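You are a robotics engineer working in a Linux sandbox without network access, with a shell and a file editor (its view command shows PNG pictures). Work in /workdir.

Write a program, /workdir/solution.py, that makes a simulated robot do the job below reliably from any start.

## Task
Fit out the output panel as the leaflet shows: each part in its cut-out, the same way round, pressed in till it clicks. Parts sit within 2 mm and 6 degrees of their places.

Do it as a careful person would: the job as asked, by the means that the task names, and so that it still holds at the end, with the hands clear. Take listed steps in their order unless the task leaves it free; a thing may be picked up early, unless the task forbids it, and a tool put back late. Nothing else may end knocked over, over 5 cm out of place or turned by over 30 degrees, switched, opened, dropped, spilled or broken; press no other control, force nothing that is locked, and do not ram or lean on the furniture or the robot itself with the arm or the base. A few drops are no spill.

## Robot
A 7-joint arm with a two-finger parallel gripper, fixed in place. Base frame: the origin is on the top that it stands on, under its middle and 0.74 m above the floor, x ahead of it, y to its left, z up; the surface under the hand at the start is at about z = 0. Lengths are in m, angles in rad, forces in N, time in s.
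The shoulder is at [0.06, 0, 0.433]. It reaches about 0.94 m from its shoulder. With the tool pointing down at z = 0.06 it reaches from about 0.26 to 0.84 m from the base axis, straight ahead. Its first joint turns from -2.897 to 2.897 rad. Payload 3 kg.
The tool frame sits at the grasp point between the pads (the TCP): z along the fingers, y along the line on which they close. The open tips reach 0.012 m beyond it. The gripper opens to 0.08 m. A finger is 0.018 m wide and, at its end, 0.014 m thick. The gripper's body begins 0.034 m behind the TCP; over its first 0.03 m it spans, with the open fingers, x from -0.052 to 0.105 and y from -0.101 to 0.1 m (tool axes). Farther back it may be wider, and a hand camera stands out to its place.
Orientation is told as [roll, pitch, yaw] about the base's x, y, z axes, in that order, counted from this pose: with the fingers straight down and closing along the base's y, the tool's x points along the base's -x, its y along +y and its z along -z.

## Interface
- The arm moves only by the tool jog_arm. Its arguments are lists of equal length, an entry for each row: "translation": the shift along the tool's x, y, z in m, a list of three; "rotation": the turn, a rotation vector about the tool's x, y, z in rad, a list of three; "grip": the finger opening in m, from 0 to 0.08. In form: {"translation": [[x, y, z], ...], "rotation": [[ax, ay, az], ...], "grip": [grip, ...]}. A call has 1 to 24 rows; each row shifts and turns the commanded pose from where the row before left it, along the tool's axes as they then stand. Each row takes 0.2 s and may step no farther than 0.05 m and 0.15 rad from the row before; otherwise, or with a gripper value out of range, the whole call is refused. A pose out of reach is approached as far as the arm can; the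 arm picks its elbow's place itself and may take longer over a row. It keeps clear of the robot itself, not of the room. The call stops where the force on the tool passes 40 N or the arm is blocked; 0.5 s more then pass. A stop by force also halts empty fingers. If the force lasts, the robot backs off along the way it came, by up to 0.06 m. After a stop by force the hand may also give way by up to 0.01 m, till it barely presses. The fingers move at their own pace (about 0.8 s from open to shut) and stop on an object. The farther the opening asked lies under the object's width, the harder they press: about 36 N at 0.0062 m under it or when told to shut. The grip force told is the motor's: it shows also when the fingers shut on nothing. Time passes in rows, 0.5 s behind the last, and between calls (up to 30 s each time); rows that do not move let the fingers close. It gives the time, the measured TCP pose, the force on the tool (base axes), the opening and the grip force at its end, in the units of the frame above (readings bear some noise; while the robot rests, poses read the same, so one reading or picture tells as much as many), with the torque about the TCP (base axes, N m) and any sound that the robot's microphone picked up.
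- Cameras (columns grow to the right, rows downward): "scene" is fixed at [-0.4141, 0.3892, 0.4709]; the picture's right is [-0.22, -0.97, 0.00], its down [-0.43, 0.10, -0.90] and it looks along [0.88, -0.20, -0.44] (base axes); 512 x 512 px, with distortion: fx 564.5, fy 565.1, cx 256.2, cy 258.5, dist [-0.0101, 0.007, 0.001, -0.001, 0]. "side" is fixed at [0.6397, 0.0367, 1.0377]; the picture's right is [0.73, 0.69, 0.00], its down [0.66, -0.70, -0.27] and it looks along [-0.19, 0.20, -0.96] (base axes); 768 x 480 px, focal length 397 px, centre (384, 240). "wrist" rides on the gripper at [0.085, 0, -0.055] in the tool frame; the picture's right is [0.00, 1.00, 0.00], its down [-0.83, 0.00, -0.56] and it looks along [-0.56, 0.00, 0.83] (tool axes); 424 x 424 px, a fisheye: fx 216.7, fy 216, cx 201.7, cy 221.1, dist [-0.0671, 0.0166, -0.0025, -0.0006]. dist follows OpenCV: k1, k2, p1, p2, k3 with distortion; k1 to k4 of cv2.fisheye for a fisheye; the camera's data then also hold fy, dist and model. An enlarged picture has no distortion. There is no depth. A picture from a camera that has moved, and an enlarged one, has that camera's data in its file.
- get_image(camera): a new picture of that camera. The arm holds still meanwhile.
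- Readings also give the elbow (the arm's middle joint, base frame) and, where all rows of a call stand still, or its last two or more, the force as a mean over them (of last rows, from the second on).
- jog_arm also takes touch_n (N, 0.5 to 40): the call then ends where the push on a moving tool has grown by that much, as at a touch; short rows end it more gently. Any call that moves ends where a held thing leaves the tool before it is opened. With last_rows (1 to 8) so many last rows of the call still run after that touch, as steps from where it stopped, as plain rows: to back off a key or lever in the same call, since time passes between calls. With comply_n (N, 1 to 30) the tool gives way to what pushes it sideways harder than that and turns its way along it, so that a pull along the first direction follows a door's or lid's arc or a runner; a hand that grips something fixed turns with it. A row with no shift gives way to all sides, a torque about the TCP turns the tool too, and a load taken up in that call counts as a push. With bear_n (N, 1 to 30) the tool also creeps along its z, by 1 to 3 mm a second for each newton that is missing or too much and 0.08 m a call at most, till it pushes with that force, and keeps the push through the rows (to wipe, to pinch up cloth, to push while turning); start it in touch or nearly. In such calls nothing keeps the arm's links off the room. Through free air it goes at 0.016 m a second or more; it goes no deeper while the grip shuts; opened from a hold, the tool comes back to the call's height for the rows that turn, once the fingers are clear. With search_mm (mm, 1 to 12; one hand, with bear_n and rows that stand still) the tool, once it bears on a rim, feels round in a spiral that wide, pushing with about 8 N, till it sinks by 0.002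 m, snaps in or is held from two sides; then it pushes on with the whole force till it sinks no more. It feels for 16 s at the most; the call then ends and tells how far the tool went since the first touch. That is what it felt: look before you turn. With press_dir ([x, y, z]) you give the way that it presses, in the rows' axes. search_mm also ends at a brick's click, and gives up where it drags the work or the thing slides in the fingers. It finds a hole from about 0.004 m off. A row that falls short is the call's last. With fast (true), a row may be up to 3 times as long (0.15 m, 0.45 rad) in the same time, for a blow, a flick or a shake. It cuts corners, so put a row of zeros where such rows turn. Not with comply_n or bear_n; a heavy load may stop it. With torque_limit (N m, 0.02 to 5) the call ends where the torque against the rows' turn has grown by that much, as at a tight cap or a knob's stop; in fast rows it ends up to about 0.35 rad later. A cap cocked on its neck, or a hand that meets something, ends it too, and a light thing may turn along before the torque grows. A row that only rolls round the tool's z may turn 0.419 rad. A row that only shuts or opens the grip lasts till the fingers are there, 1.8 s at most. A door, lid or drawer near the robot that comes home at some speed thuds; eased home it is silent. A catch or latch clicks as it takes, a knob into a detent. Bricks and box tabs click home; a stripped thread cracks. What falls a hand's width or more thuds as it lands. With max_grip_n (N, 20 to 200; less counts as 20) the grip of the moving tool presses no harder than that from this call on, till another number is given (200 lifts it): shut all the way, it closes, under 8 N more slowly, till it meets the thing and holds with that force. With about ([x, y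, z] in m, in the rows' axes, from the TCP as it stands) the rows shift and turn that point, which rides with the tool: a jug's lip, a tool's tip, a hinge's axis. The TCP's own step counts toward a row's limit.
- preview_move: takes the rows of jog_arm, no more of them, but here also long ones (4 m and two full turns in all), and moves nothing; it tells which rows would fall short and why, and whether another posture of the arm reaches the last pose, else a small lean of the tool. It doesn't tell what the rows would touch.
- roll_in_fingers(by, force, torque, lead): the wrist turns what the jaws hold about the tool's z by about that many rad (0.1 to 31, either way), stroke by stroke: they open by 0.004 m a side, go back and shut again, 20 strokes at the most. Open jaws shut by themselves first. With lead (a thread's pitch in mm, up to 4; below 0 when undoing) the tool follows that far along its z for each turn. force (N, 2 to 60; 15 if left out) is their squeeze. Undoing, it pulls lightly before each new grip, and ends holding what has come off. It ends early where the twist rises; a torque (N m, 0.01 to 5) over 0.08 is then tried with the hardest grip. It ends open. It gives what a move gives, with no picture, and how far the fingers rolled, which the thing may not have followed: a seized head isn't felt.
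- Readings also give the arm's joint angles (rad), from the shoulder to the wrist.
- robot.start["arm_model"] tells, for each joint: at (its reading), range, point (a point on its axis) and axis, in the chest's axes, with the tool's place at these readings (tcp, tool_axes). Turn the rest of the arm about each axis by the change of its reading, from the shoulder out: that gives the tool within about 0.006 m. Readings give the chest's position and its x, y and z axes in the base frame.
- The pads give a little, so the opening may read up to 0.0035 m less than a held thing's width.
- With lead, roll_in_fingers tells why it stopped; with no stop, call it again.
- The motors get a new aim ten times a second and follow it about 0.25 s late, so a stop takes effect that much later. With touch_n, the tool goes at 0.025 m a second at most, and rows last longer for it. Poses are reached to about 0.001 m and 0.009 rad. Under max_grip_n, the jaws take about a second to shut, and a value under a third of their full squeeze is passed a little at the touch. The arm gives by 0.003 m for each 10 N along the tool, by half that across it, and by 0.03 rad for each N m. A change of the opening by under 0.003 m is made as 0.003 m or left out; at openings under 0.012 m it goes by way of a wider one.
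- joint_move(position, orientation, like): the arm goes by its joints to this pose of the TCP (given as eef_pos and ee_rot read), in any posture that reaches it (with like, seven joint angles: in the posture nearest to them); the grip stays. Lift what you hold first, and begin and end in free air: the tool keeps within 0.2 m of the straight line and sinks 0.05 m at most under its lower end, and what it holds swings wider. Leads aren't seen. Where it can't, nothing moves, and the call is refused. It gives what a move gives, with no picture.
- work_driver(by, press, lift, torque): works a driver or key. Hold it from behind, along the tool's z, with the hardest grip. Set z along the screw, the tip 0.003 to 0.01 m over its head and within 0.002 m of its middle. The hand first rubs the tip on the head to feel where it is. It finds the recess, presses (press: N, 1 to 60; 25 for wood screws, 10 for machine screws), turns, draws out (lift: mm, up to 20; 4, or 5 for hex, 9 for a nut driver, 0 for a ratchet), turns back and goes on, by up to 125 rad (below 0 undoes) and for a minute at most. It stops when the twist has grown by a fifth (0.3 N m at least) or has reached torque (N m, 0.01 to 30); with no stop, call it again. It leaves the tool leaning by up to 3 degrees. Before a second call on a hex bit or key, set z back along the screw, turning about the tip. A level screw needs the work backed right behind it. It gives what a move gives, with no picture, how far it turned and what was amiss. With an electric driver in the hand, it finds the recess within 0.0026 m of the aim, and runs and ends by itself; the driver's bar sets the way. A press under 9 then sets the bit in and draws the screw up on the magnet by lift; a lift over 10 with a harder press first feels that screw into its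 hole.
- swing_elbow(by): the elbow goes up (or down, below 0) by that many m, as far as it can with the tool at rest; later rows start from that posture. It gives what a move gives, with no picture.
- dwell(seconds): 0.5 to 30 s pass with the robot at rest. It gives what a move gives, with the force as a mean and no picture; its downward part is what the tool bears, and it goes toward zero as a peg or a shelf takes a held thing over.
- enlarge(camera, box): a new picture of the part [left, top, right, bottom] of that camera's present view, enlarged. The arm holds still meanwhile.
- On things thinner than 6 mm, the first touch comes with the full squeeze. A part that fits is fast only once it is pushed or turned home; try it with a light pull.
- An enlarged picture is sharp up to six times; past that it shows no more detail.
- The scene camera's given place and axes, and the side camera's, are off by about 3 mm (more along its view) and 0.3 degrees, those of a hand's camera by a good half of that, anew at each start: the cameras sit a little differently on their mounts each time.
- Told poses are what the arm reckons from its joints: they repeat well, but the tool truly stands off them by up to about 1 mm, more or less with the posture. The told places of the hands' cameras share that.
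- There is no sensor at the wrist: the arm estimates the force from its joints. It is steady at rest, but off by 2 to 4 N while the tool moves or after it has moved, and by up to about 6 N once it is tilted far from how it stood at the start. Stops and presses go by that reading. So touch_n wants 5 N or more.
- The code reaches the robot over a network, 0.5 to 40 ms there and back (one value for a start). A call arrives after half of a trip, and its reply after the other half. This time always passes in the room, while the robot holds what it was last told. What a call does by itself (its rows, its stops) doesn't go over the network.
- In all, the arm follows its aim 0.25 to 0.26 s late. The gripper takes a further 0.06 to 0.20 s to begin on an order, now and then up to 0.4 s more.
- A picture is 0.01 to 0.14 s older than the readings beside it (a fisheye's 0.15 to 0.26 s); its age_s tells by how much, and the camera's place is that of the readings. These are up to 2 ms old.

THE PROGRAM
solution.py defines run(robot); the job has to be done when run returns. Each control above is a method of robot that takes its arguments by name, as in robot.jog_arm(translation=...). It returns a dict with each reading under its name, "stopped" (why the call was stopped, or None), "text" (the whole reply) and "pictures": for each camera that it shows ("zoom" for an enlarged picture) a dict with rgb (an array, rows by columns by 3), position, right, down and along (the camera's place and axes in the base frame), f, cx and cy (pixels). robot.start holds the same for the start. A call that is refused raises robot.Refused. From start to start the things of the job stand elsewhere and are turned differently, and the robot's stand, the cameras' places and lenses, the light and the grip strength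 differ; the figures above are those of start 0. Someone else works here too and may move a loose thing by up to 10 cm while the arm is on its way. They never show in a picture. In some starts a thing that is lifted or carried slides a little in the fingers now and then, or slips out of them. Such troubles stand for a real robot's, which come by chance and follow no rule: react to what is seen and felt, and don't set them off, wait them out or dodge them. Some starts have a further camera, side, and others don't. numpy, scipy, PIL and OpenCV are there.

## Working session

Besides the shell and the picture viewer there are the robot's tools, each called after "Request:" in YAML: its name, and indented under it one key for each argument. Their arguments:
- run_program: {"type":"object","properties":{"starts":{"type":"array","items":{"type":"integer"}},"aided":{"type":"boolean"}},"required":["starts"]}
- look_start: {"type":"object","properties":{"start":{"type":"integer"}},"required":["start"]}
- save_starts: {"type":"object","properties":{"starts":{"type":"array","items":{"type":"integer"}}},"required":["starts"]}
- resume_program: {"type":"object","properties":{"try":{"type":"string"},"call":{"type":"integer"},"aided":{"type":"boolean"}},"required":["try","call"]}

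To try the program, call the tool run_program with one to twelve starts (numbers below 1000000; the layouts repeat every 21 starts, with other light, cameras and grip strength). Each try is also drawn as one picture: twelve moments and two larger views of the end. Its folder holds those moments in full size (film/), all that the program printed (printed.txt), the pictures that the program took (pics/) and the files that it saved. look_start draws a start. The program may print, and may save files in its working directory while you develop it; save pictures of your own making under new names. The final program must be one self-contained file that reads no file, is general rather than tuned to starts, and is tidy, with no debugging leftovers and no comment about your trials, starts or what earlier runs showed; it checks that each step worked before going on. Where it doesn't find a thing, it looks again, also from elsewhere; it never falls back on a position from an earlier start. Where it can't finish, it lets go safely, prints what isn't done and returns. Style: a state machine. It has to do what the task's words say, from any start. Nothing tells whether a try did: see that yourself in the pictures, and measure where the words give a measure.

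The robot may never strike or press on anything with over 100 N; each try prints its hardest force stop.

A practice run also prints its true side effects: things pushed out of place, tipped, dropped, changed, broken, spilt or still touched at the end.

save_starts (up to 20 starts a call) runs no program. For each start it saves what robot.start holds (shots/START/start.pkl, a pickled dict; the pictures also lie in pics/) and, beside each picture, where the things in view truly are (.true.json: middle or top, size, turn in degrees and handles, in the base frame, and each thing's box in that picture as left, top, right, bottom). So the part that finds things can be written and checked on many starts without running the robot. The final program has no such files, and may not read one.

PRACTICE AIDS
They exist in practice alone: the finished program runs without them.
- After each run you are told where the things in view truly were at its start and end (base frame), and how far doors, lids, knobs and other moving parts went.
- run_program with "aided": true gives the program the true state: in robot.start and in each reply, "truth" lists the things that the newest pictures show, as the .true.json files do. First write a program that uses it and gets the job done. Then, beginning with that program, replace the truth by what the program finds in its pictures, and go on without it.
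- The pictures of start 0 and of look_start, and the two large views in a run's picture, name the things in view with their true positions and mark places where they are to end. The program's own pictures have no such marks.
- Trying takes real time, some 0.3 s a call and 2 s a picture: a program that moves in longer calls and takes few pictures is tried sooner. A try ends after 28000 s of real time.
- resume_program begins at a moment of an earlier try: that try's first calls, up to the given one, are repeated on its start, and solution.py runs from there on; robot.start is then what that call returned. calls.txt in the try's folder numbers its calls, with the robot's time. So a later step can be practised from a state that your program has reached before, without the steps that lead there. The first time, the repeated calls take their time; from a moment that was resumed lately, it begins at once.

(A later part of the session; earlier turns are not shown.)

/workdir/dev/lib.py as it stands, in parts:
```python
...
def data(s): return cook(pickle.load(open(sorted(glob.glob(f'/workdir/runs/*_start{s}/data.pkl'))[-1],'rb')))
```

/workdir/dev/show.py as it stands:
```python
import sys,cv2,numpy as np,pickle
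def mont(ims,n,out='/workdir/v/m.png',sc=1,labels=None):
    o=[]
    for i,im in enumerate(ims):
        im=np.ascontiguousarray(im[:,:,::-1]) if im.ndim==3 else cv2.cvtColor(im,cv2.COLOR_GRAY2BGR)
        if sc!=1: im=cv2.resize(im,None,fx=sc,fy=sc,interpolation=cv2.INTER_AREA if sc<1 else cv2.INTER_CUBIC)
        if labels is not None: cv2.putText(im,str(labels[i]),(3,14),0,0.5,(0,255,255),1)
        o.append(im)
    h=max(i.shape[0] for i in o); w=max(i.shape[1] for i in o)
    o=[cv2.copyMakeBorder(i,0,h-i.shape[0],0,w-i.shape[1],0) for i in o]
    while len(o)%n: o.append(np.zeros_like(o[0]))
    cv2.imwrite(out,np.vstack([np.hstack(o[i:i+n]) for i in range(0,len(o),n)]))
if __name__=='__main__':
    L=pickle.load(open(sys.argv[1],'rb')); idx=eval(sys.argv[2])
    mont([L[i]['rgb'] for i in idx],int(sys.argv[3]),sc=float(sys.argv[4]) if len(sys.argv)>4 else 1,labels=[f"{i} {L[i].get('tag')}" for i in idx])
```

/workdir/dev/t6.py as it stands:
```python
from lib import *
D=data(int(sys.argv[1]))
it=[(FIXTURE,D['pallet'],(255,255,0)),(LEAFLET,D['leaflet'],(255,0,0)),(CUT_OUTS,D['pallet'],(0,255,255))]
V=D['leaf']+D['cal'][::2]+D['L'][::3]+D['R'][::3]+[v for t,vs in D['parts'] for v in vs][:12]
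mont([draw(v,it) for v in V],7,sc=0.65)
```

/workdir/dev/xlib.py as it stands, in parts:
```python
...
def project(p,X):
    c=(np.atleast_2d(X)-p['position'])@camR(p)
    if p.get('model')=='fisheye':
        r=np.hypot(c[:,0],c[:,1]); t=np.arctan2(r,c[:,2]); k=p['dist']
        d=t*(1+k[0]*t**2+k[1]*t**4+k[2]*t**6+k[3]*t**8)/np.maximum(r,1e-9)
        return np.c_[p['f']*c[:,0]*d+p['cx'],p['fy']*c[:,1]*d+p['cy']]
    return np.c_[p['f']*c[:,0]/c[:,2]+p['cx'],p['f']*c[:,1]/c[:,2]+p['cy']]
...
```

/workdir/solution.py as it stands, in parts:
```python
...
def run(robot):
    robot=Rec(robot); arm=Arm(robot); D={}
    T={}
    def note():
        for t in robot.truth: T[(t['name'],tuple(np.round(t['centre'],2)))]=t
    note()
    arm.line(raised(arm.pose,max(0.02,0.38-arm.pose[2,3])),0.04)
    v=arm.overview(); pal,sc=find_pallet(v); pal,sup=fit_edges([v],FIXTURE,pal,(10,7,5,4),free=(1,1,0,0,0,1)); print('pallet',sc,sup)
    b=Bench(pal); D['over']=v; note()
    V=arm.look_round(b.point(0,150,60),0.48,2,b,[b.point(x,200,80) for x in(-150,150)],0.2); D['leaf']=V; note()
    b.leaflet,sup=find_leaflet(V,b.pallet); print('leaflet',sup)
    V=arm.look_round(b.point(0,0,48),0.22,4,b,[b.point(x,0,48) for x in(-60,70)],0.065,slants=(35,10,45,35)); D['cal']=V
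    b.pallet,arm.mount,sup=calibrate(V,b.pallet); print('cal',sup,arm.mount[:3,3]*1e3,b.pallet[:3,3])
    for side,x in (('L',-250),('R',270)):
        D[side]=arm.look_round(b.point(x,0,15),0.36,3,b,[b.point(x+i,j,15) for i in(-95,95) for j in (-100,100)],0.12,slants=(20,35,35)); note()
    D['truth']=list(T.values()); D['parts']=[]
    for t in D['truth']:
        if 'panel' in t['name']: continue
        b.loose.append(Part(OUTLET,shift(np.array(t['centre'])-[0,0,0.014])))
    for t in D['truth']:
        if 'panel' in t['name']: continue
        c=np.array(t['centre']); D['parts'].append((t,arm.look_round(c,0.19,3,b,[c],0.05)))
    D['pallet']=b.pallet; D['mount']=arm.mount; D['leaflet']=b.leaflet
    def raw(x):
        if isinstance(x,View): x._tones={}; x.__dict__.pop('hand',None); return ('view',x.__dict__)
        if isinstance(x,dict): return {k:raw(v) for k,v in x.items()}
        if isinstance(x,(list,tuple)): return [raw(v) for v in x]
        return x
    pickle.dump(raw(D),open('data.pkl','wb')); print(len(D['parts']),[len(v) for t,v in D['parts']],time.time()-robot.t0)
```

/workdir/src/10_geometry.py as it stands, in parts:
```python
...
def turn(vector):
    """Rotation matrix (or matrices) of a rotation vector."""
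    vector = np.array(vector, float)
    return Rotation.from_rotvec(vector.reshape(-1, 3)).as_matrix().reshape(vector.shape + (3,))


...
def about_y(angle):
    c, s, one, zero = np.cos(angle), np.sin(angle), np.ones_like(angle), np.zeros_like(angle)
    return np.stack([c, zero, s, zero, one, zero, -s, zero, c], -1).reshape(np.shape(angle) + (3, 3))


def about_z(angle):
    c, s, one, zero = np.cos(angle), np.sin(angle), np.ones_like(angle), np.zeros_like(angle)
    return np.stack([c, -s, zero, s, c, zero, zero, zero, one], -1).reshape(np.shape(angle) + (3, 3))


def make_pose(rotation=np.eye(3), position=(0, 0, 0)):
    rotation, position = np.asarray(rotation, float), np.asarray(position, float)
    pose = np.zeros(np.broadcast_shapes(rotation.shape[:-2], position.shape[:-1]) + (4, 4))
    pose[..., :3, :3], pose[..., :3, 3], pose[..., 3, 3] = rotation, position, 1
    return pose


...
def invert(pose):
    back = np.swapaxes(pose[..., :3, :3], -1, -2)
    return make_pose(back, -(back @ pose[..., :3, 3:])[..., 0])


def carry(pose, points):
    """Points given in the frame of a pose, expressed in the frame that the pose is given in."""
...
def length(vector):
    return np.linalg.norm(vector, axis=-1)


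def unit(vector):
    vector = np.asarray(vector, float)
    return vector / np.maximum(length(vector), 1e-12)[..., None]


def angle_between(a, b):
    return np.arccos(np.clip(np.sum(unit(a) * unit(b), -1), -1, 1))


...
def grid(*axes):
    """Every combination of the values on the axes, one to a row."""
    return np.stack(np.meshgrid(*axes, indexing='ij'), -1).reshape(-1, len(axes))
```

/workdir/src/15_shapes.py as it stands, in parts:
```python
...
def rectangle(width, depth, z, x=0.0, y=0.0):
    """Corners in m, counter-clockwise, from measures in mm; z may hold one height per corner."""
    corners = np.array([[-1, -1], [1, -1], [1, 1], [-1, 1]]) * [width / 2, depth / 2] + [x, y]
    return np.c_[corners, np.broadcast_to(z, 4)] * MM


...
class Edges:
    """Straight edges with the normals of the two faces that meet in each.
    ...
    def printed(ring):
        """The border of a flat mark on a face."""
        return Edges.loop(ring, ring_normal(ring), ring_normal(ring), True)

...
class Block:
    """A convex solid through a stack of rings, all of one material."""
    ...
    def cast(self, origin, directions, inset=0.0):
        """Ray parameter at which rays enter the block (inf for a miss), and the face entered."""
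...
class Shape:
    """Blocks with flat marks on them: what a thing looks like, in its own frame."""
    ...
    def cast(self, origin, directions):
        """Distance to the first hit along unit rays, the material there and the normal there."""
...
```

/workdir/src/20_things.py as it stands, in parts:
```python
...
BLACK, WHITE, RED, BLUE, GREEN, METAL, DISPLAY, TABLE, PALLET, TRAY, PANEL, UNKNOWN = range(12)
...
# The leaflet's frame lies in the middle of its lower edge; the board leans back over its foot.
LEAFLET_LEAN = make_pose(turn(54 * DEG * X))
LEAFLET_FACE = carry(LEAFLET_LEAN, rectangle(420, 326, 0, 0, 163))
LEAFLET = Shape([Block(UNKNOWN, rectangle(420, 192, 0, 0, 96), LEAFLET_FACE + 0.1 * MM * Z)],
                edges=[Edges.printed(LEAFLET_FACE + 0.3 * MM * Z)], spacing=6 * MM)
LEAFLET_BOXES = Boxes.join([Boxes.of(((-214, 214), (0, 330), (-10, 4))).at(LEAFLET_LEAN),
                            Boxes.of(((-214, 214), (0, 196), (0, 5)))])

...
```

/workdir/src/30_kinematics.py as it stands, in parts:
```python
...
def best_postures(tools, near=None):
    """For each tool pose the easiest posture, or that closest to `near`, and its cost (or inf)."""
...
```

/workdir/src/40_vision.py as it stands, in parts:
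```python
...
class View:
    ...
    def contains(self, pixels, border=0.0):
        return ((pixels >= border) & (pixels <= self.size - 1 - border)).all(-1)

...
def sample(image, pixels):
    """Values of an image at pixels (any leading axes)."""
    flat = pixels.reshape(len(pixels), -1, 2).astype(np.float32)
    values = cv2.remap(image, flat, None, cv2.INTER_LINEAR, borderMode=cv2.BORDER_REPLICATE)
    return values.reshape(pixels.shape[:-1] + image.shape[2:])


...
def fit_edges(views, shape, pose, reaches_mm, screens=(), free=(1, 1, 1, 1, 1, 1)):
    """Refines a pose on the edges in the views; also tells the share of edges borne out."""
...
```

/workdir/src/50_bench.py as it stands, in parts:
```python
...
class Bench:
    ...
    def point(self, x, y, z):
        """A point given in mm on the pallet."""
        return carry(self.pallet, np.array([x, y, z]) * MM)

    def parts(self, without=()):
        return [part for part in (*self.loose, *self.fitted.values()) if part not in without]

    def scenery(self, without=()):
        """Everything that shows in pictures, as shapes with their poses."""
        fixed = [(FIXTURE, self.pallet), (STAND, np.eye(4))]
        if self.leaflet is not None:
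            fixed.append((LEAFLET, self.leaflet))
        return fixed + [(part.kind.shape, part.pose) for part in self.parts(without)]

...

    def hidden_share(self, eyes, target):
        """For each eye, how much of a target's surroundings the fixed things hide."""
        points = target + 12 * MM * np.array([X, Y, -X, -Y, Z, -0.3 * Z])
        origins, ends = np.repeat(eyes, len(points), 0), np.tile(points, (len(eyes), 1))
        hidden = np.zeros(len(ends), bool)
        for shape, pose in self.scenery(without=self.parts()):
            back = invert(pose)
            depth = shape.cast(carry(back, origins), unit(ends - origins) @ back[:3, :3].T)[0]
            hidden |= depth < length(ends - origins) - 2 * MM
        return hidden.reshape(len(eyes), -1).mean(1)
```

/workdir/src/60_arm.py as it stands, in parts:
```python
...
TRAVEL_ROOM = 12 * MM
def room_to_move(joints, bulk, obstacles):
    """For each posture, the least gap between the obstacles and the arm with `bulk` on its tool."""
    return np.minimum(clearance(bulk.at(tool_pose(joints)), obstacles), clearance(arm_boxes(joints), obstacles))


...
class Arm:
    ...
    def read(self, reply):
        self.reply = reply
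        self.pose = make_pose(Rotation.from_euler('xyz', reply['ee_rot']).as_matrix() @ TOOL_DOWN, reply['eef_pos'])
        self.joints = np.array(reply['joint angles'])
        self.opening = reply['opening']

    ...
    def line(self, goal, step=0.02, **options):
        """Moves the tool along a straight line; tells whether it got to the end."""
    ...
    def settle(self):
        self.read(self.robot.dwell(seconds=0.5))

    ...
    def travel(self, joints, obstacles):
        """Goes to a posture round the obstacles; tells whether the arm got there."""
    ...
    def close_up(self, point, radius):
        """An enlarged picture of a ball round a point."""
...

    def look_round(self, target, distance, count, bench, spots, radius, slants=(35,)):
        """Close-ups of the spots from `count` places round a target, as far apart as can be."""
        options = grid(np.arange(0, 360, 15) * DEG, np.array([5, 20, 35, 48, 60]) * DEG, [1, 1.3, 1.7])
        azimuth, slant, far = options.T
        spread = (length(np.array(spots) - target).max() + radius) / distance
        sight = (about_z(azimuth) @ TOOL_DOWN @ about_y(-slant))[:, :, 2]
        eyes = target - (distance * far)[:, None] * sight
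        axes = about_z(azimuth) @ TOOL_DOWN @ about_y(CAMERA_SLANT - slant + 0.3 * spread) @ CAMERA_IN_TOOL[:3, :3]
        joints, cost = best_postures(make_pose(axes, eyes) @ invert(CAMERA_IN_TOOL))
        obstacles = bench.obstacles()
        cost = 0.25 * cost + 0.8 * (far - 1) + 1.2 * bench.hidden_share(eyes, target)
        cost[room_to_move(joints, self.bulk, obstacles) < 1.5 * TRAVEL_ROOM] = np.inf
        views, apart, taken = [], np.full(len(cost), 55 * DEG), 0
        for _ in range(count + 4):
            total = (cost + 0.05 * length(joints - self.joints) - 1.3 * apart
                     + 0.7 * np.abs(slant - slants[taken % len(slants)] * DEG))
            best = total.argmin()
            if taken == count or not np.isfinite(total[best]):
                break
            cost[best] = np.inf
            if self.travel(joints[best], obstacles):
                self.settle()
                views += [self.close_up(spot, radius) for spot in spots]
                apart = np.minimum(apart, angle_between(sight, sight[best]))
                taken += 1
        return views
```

View /workdir/v/m.png

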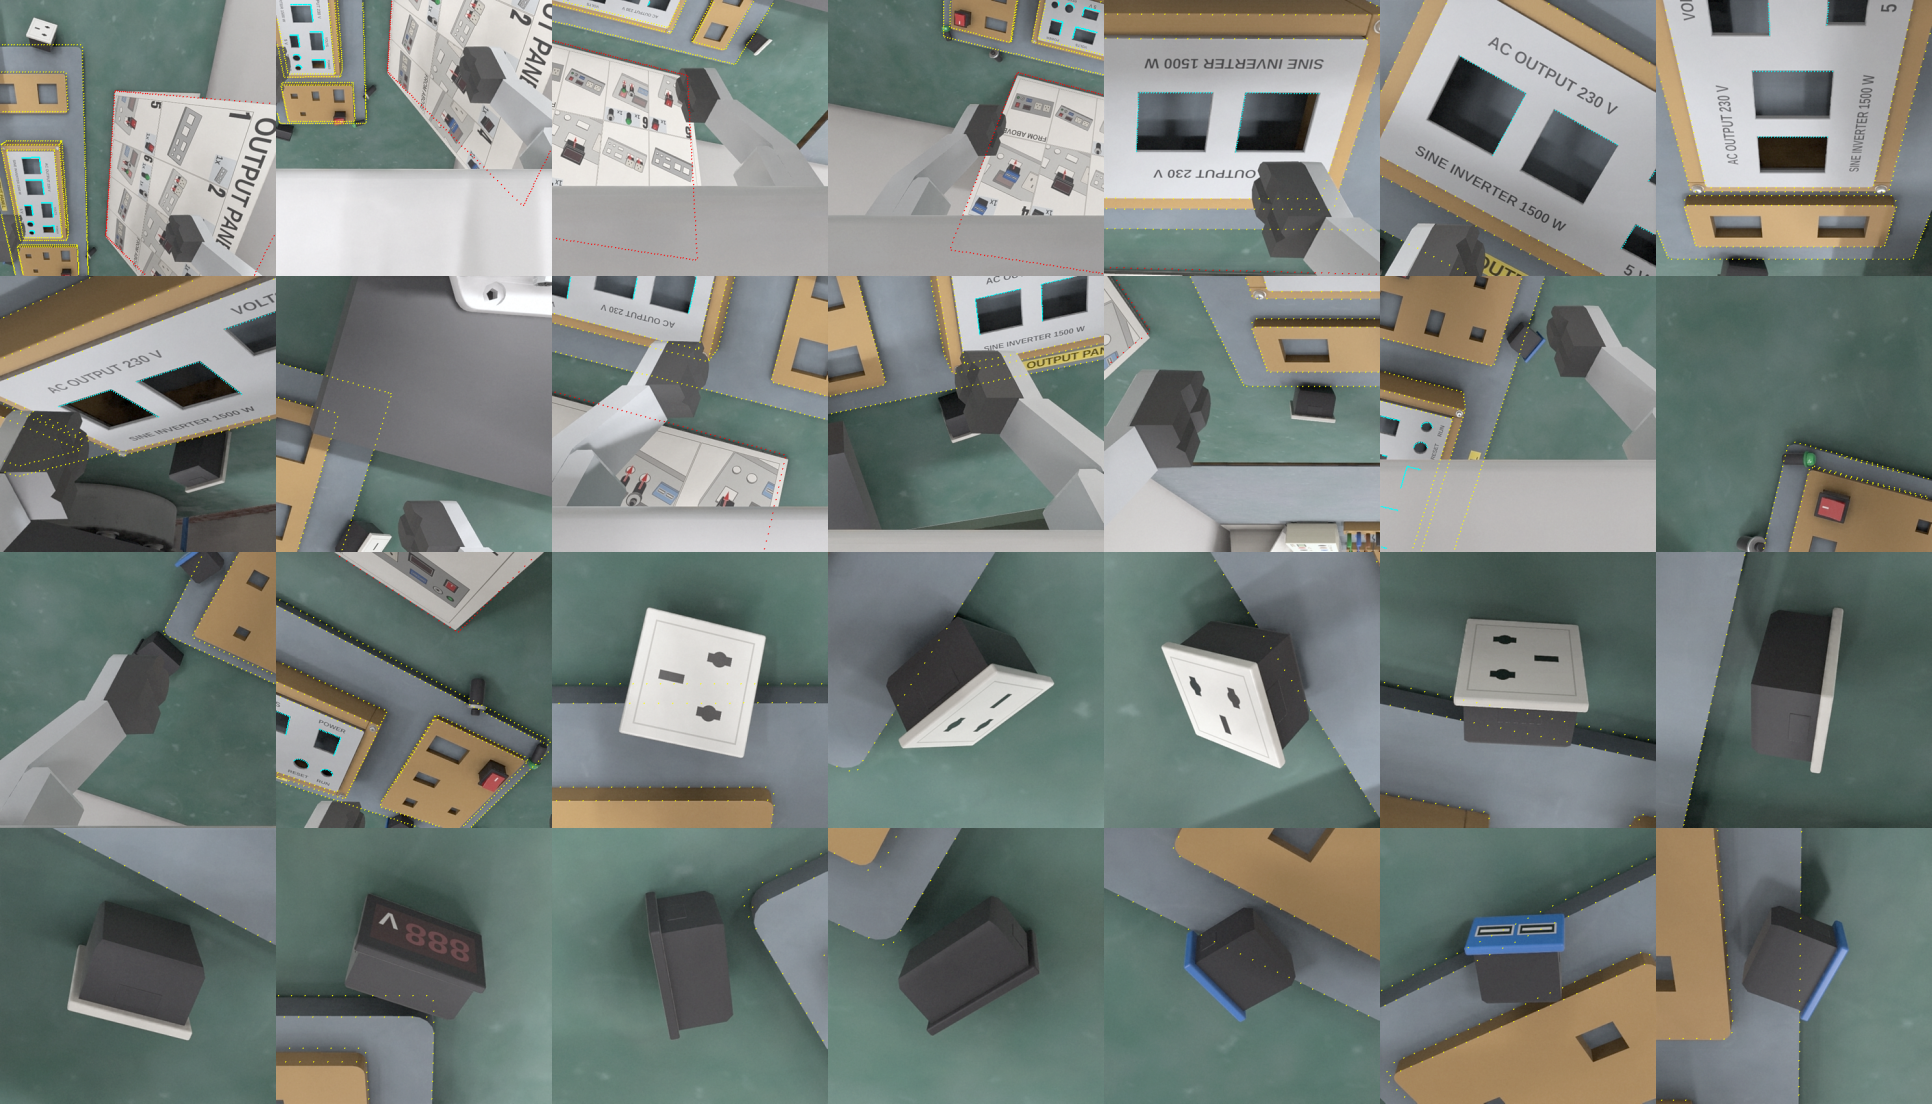

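```bash
cd /workdir && python3 - <<'E'
p='src/60_arm.py'; s=open(p).read()
i=s.index("    def look_round")
s=s[:i]+'''    def look_round(self, bench, spots, radius, distance, slants):
        """Close-ups of the spots from as many places as there are slants, well apart."""
        spots = np.array(spots)
        target = spots.mean(0)
        azimuth, slant, far = grid(np.arange(0, 360, 15) * DEG, np.array([5, 20, 35, 48, 60]) * DEG, [1, 1.3, 1.7]).T
        level = about_z(azimuth) @ TOOL_DOWN
        sight = (level @ about_y(-slant))[:, :, 2]
        eyes = target - (distance * far)[:, None] * sight
        over_fingers = max(0, (length(spots - target).max() + radius) / distance - 0.3)
        axes = level @ about_y(CAMERA_SLANT - slant - 0.8 * over_fingers) @ CAMERA_IN_TOOL[:3, :3]
        joints, cost = best_postures(make_pose(axes, eyes) @ invert(CAMERA_IN_TOOL))
        obstacles = bench.obstacles()
        cost = 0.25 * cost + 0.8 * (far - 1)
        cost[room_to_move(joints, self.bulk, obstacles) < 1.5 * TRAVEL_ROOM] = np.inf
        ring = (0.7 if len(spots) > 1 else 0.25) * radius * np.array([X, Y, -X, -Y, 0 * Z])
        in_sight = bench.in_sight(eyes, (spots[:, None] + ring).reshape(-1, 3))
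        wanted, apart = np.ones(in_sight.shape[1]), np.full(len(cost), 55 * DEG)
        views, slants = [], list(slants)
        for _ in range(len(slants) + 4):
            total = (cost + 0.05 * length(joints - self.joints) + 0.7 * np.abs(slant - slants[0] * DEG)
                     - 1.3 * apart - 2.5 * in_sight @ wanted / wanted.sum())
            best = total.argmin()
            if not np.isfinite(total[best]):
                break
            cost[best] = np.inf
            if self.travel(joints[best], obstacles):
                self.settle()
                views += [self.close_up(spot, radius) for spot in spots]
                apart = np.minimum(apart, angle_between(sight, sight[best]))
                wanted[in_sight[best]] *= 0.4
                slants.pop(0)
                if not slants:
                    break
        return views
'''
open(p,'w').write(s)
p='src/50_bench.py'; s=open(p).read()
i=s.index("    def hidden_share")
s=s[:i]+'''    def in_sight(self, eyes, points):
        """Which points (columns) the fixed things leave in sight of which eyes (rows)."""
        origins, ends = np.repeat(eyes, len(points), 0), np.tile(points, (len(eyes), 1))
        clear = np.ones(len(ends), bool)
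        for shape, pose in self.scenery(without=self.parts()):
            back = invert(pose)
            depth = shape.cast(carry(back, origins), unit(ends - origins) @ back[:3, :3].T)[0]
            clear &= depth > length(ends - origins) - 8 * MM
        return clear.reshape(len(eyes), -1)
'''
open(p,'w').write(s)
s=open('solution.py').read()
s=s.replace("arm.look_round(b.point(0,150,60),0.48,2,b,[b.point(x,200,80) for x in(-150,150)],0.2)","arm.look_round(b,[b.point(x,200,80) for x in(-130,130)],0.2,0.48,(20,20))")
s=s.replace("arm.look_round(b.point(0,0,48),0.22,4,b,[b.point(x,0,48) for x in(-60,70)],0.065,slants=(35,10,45,35))","arm.look_round(b,[b.point(x,0,48) for x in(-60,70)],0.065,0.22,(35,5,48,20))")
s=s.replace("arm.look_round(b.point(x,0,15),0.36,3,b,[b.point(x+i,j,15) for i in(-95,95) for j in (-100,100)],0.12,slants=(20,35,35))","arm.look_round(b,[b.point(x+i,j,15) for i in(-90,90) for j in (-100,100)],0.12,0.38,(20,20,35))")
s=s.replace("arm.look_round(c,0.19,3,b,[c],0.05)","arm.look_round(b,[c],0.05,0.19,(35,35,35))")
s=s.replace("    arm.line(raised","    arm.grip=0.0\n    arm.line(raised")
open('solution.py','w').write(s)
E
```

```text
(no output)
```

Request:
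run_program:
  starts: [12]
  aided: true

```text
start 12: the program ran to its end; ended at 151 s after 128 calls; force stops 0; side effects: none; picture: runs/009_start12/film.png
truly, at the start (base frame, m): mains outlet middle [0.019, 0.326, 0.028], turned 3.0 degrees; mains outlet middle [0.171, 0.157, 0.024], turned -38.0 degrees; volt meter middle [0.694, 0.362, 0.027], turned -96.0 degrees; charging module middle [0.705, 0.272, 0.019], turned 157.0 degrees; rocker switch middle [0.621, 0.147, 0.014], turned -111.0 degrees; reset breaker middle [0.512, 0.263, 0.024], turned -178.0 degrees; pilot lamp middle [0.63, 0.42, 0.015], turned -19.0 degrees; output panel middle [0.355, 0.29, 0.042], turned 0.0 degrees; output panel pallet middle [0.355, 0.29, 0.023], turned 0.0 degrees
truly, at the end (base frame, m): mains outlet middle [0.019, 0.326, 0.028], turned 3.0 degrees; mains outlet middle [0.171, 0.157, 0.024], turned -38.0 degrees; volt meter middle [0.694, 0.362, 0.027], turned -96.0 degrees; charging module middle [0.705, 0.272, 0.019], turned 157.0 degrees; rocker switch middle [0.621, 0.147, 0.014], turned -111.0 degrees; reset breaker middle [0.512, 0.263, 0.024], turned -178.0 degrees; pilot lamp middle [0.63, 0.42, 0.015], turned -19.0 degrees; panel leaflet middle [0.337, 0.562, 0.133], turned 4.0 degrees; output panel middle [0.355, 0.29, 0.042], turned 0.0 degrees; output panel pallet middle [0.355, 0.29, 0.023], turned 0.0 degrees
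pallet 0.5451547 0.7141894028900271
leaflet 0.38153446995176044
cal 0.8874080175274336 [ 1.273  0.138 -2.678] [ 0.355  0.29  -0.001]
7 [3, 3, 3, 3, 3, 3, 3] 123.19911193847656
```

```bash
cd /workdir && python3 dev/t6.py 12; grep -c joint_move runs/009_start12/log.txt; grep -i -E "refused|stopped" runs/009_start12/log.txt; grep -o "dq=[0-9.]*" runs/009_start12/log.txt | sort | tail -3
```

```text
35
dq=0.09
dq=0.09
dq=0.15
```

View /workdir/v/m.png

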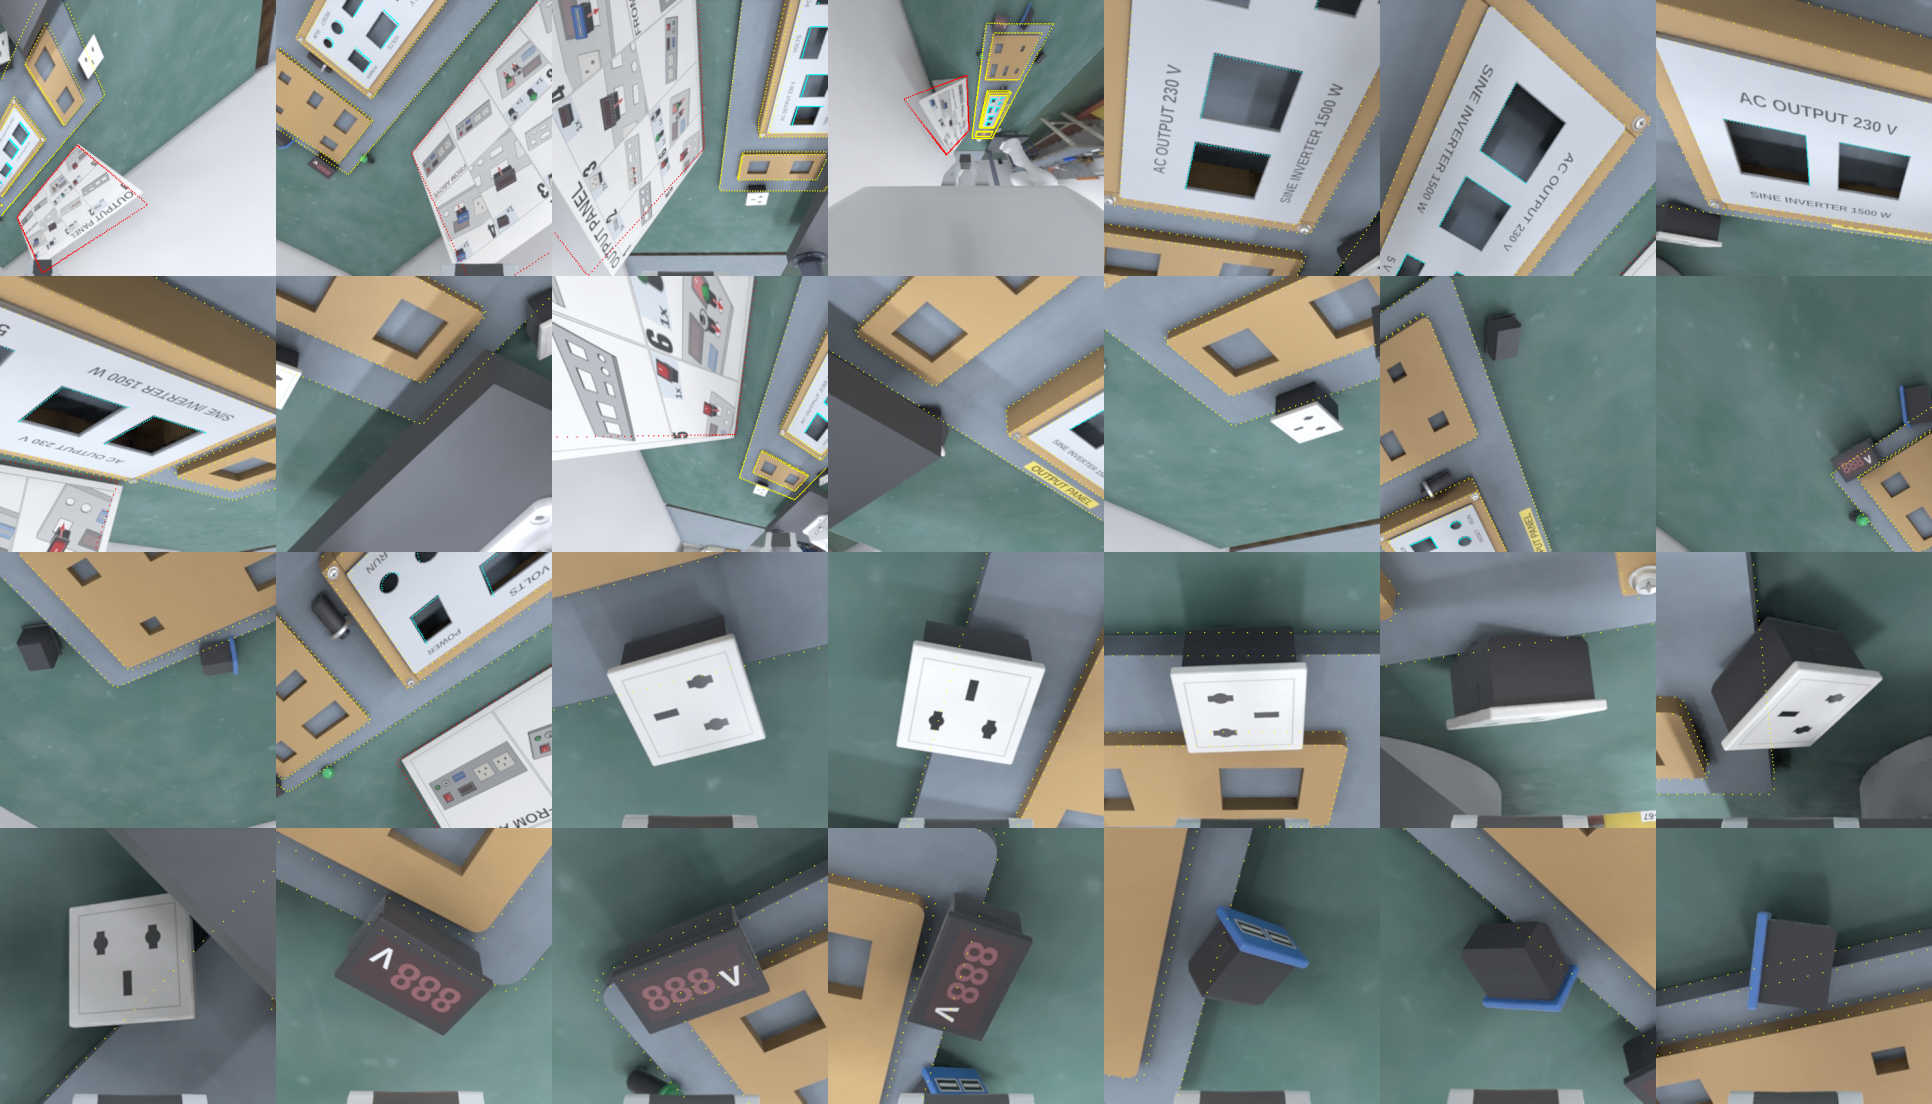

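```bash
cd /workdir && cat > dev/t7.py <<'E'
from lib import *
ims=[]
for s in (0,12):
    D=data(s); V=D['leaf']+D['L']+D['R']
    for v in V: v.pose=v.told@D['mount']
    sh=Shape([Block(UNKNOWN,rectangle(420,300,-1,0,150),rectangle(420,300,0,0,150))],edges=[Edges.printed(rectangle(420,300,0.3,0,150))],spacing=4*MM)
    for lean in (54,58,62,66):
        p,sup=fit_edges(V,sh,D['leaflet']@make_pose(turn(lean*DEG*X)),(15,12,10,7,5,4,3,2,2))
        print(s,lean,round(sup,2),carry(invert(D['pallet']),p[:3,3]),np.degrees(Rotation.from_matrix((invert(D['pallet'])@p)[:3,:3]).as_euler('xyz')))
    t=[t for t in D['truth'] if 'leaflet' in t['name']][0]; print(t,carry(invert(D['pallet']),t['centre']))
    g=np.stack(np.meshgrid(np.arange(-240,240,1.),np.arange(350,-20,-1.)),-1); P=carry(p,np.dstack([g,np.zeros(g.shape[:2])])*MM)
    for v in D['leaf'][:3]:
        im=sample(v.rgb,v.project(P))*v.contains(v.project(P))[...,None].astype(np.uint8); im[50,:]=(255,0,0); im[350,:]=(255,0,0); im[:,30]=(255,0,0); im[:,450]=(255,0,0); ims.append(im)
mont(ims,3)
E
python3 dev/t7.py
```

```text
0 54 0.9 [-0.045  0.185  0.005] [60.162 -0.015 -1.625]
0 58 0.9 [-0.045  0.185  0.005] [60.161 -0.015 -1.625]
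0 62 0.9 [-0.045  0.185  0.005] [60.161 -0.014 -1.625]
0 66 0.77 [-0.046  0.185  0.005] [63.597 -0.092 -1.64 ]
{'name': 'panel leaflet', 'centre': [0.362, 0.571, 0.133], 'size': [0.42, 0.193, 0.265], 'yaw': -2.0, 'tilt': 0, 'foot_top_z': [0.0, 0.265]} [-0.043  0.281  0.133]
12 54 0.79 [-0.012  0.174  0.006] [59.248 -0.115  3.467]
12 58 0.79 [-0.012  0.174  0.006] [59.248 -0.114  3.467]
12 62 0.79 [-0.012  0.174  0.006] [59.249 -0.115  3.467]
12 66 0.77 [-0.012  0.175  0.004] [60.189  0.147  3.544]
{'name': 'panel leaflet', 'centre': [0.337, 0.562, 0.133], 'size': [0.42, 0.193, 0.265], 'yaw': 4.0, 'tilt': 0, 'foot_top_z': [0.0, 0.265]} [-0.018  0.272  0.134]
```

View /workdir/v/m.png

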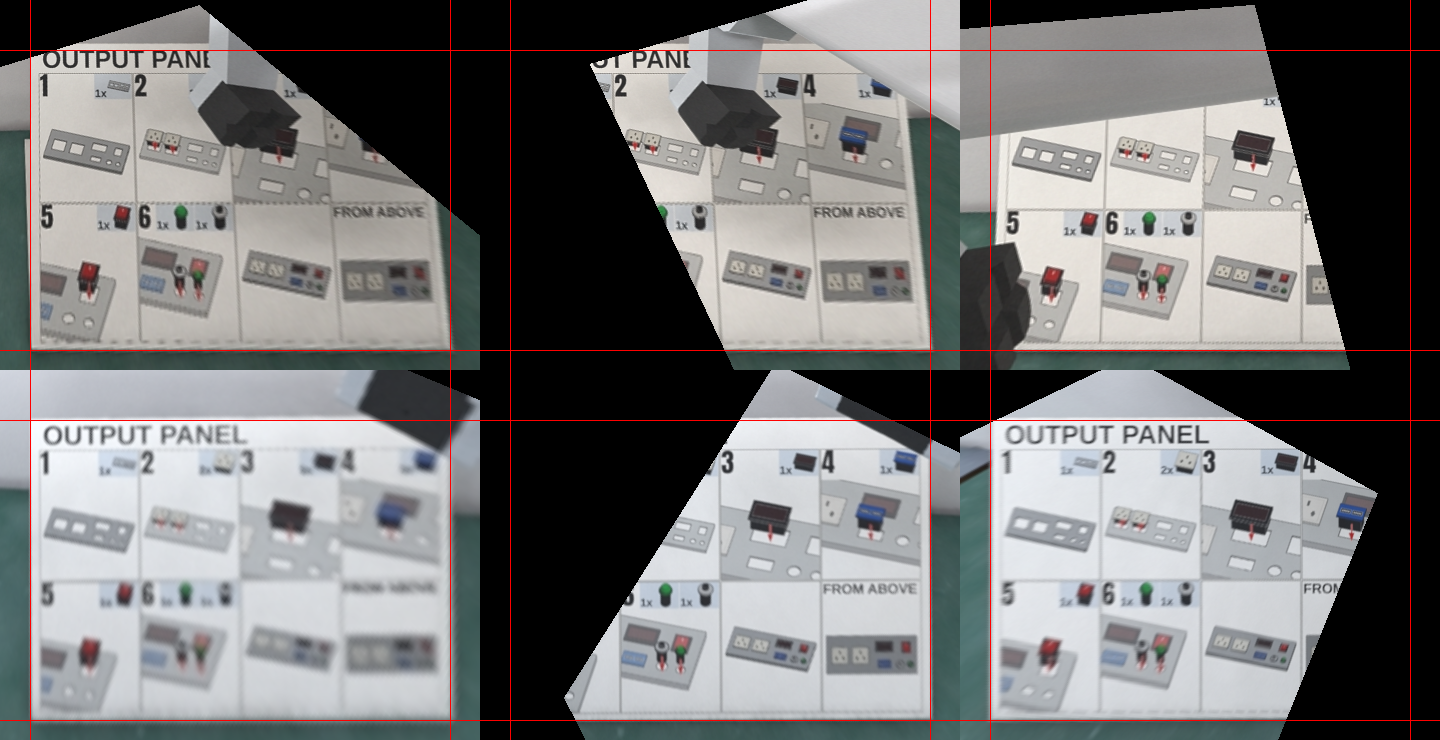

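```bash
cd /workdir && python3 - <<'E'
p='src/20_things.py'; s=open(p).read()
s=s.replace("make_pose(turn(54 * DEG * X))","make_pose(turn(60 * DEG * X), 5 * MM * Z)").replace("rectangle(420, 326, 0, 0, 163)","rectangle(420, 300, 0, 0, 150)")
s=s.replace("""LEAFLET = Shape([Block(UNKNOWN, rectangle(420, 192, 0, 0, 96), LEAFLET_FACE + 0.1 * MM * Z)],
                edges=[Edges.printed(LEAFLET_FACE + 0.3 * MM * Z)], spacing=6 * MM)""","""LEAFLET = Shape([Block(UNKNOWN, rectangle(420, 192, 0, 0, 96), LEAFLET_FACE)],
                edges=[Edges.printed(LEAFLET_FACE + 0.3 * MM * Z)], spacing=6 * MM)""")
s=s.replace("((-214, 214), (0, 330), (-10, 4))","((-213, 213), (-5, 304), (-10, 3))").replace("((-214, 214), (0, 196), (0, 5))","((-213, 213), (0, 196), (0, 5))")
open(p,'w').write(s)
s=open('solution.py').read()
s=s.replace("    for side,x in","    D['above']=arm.look_round(b,[carry(b.leaflet@LEAFLET_LEAN,[0.155,0.072,0])+0.012*Z],0.06,0.25,(48,))\n    for side,x in")
open('solution.py','w').write(s)
E
```

```text
(no output)
```

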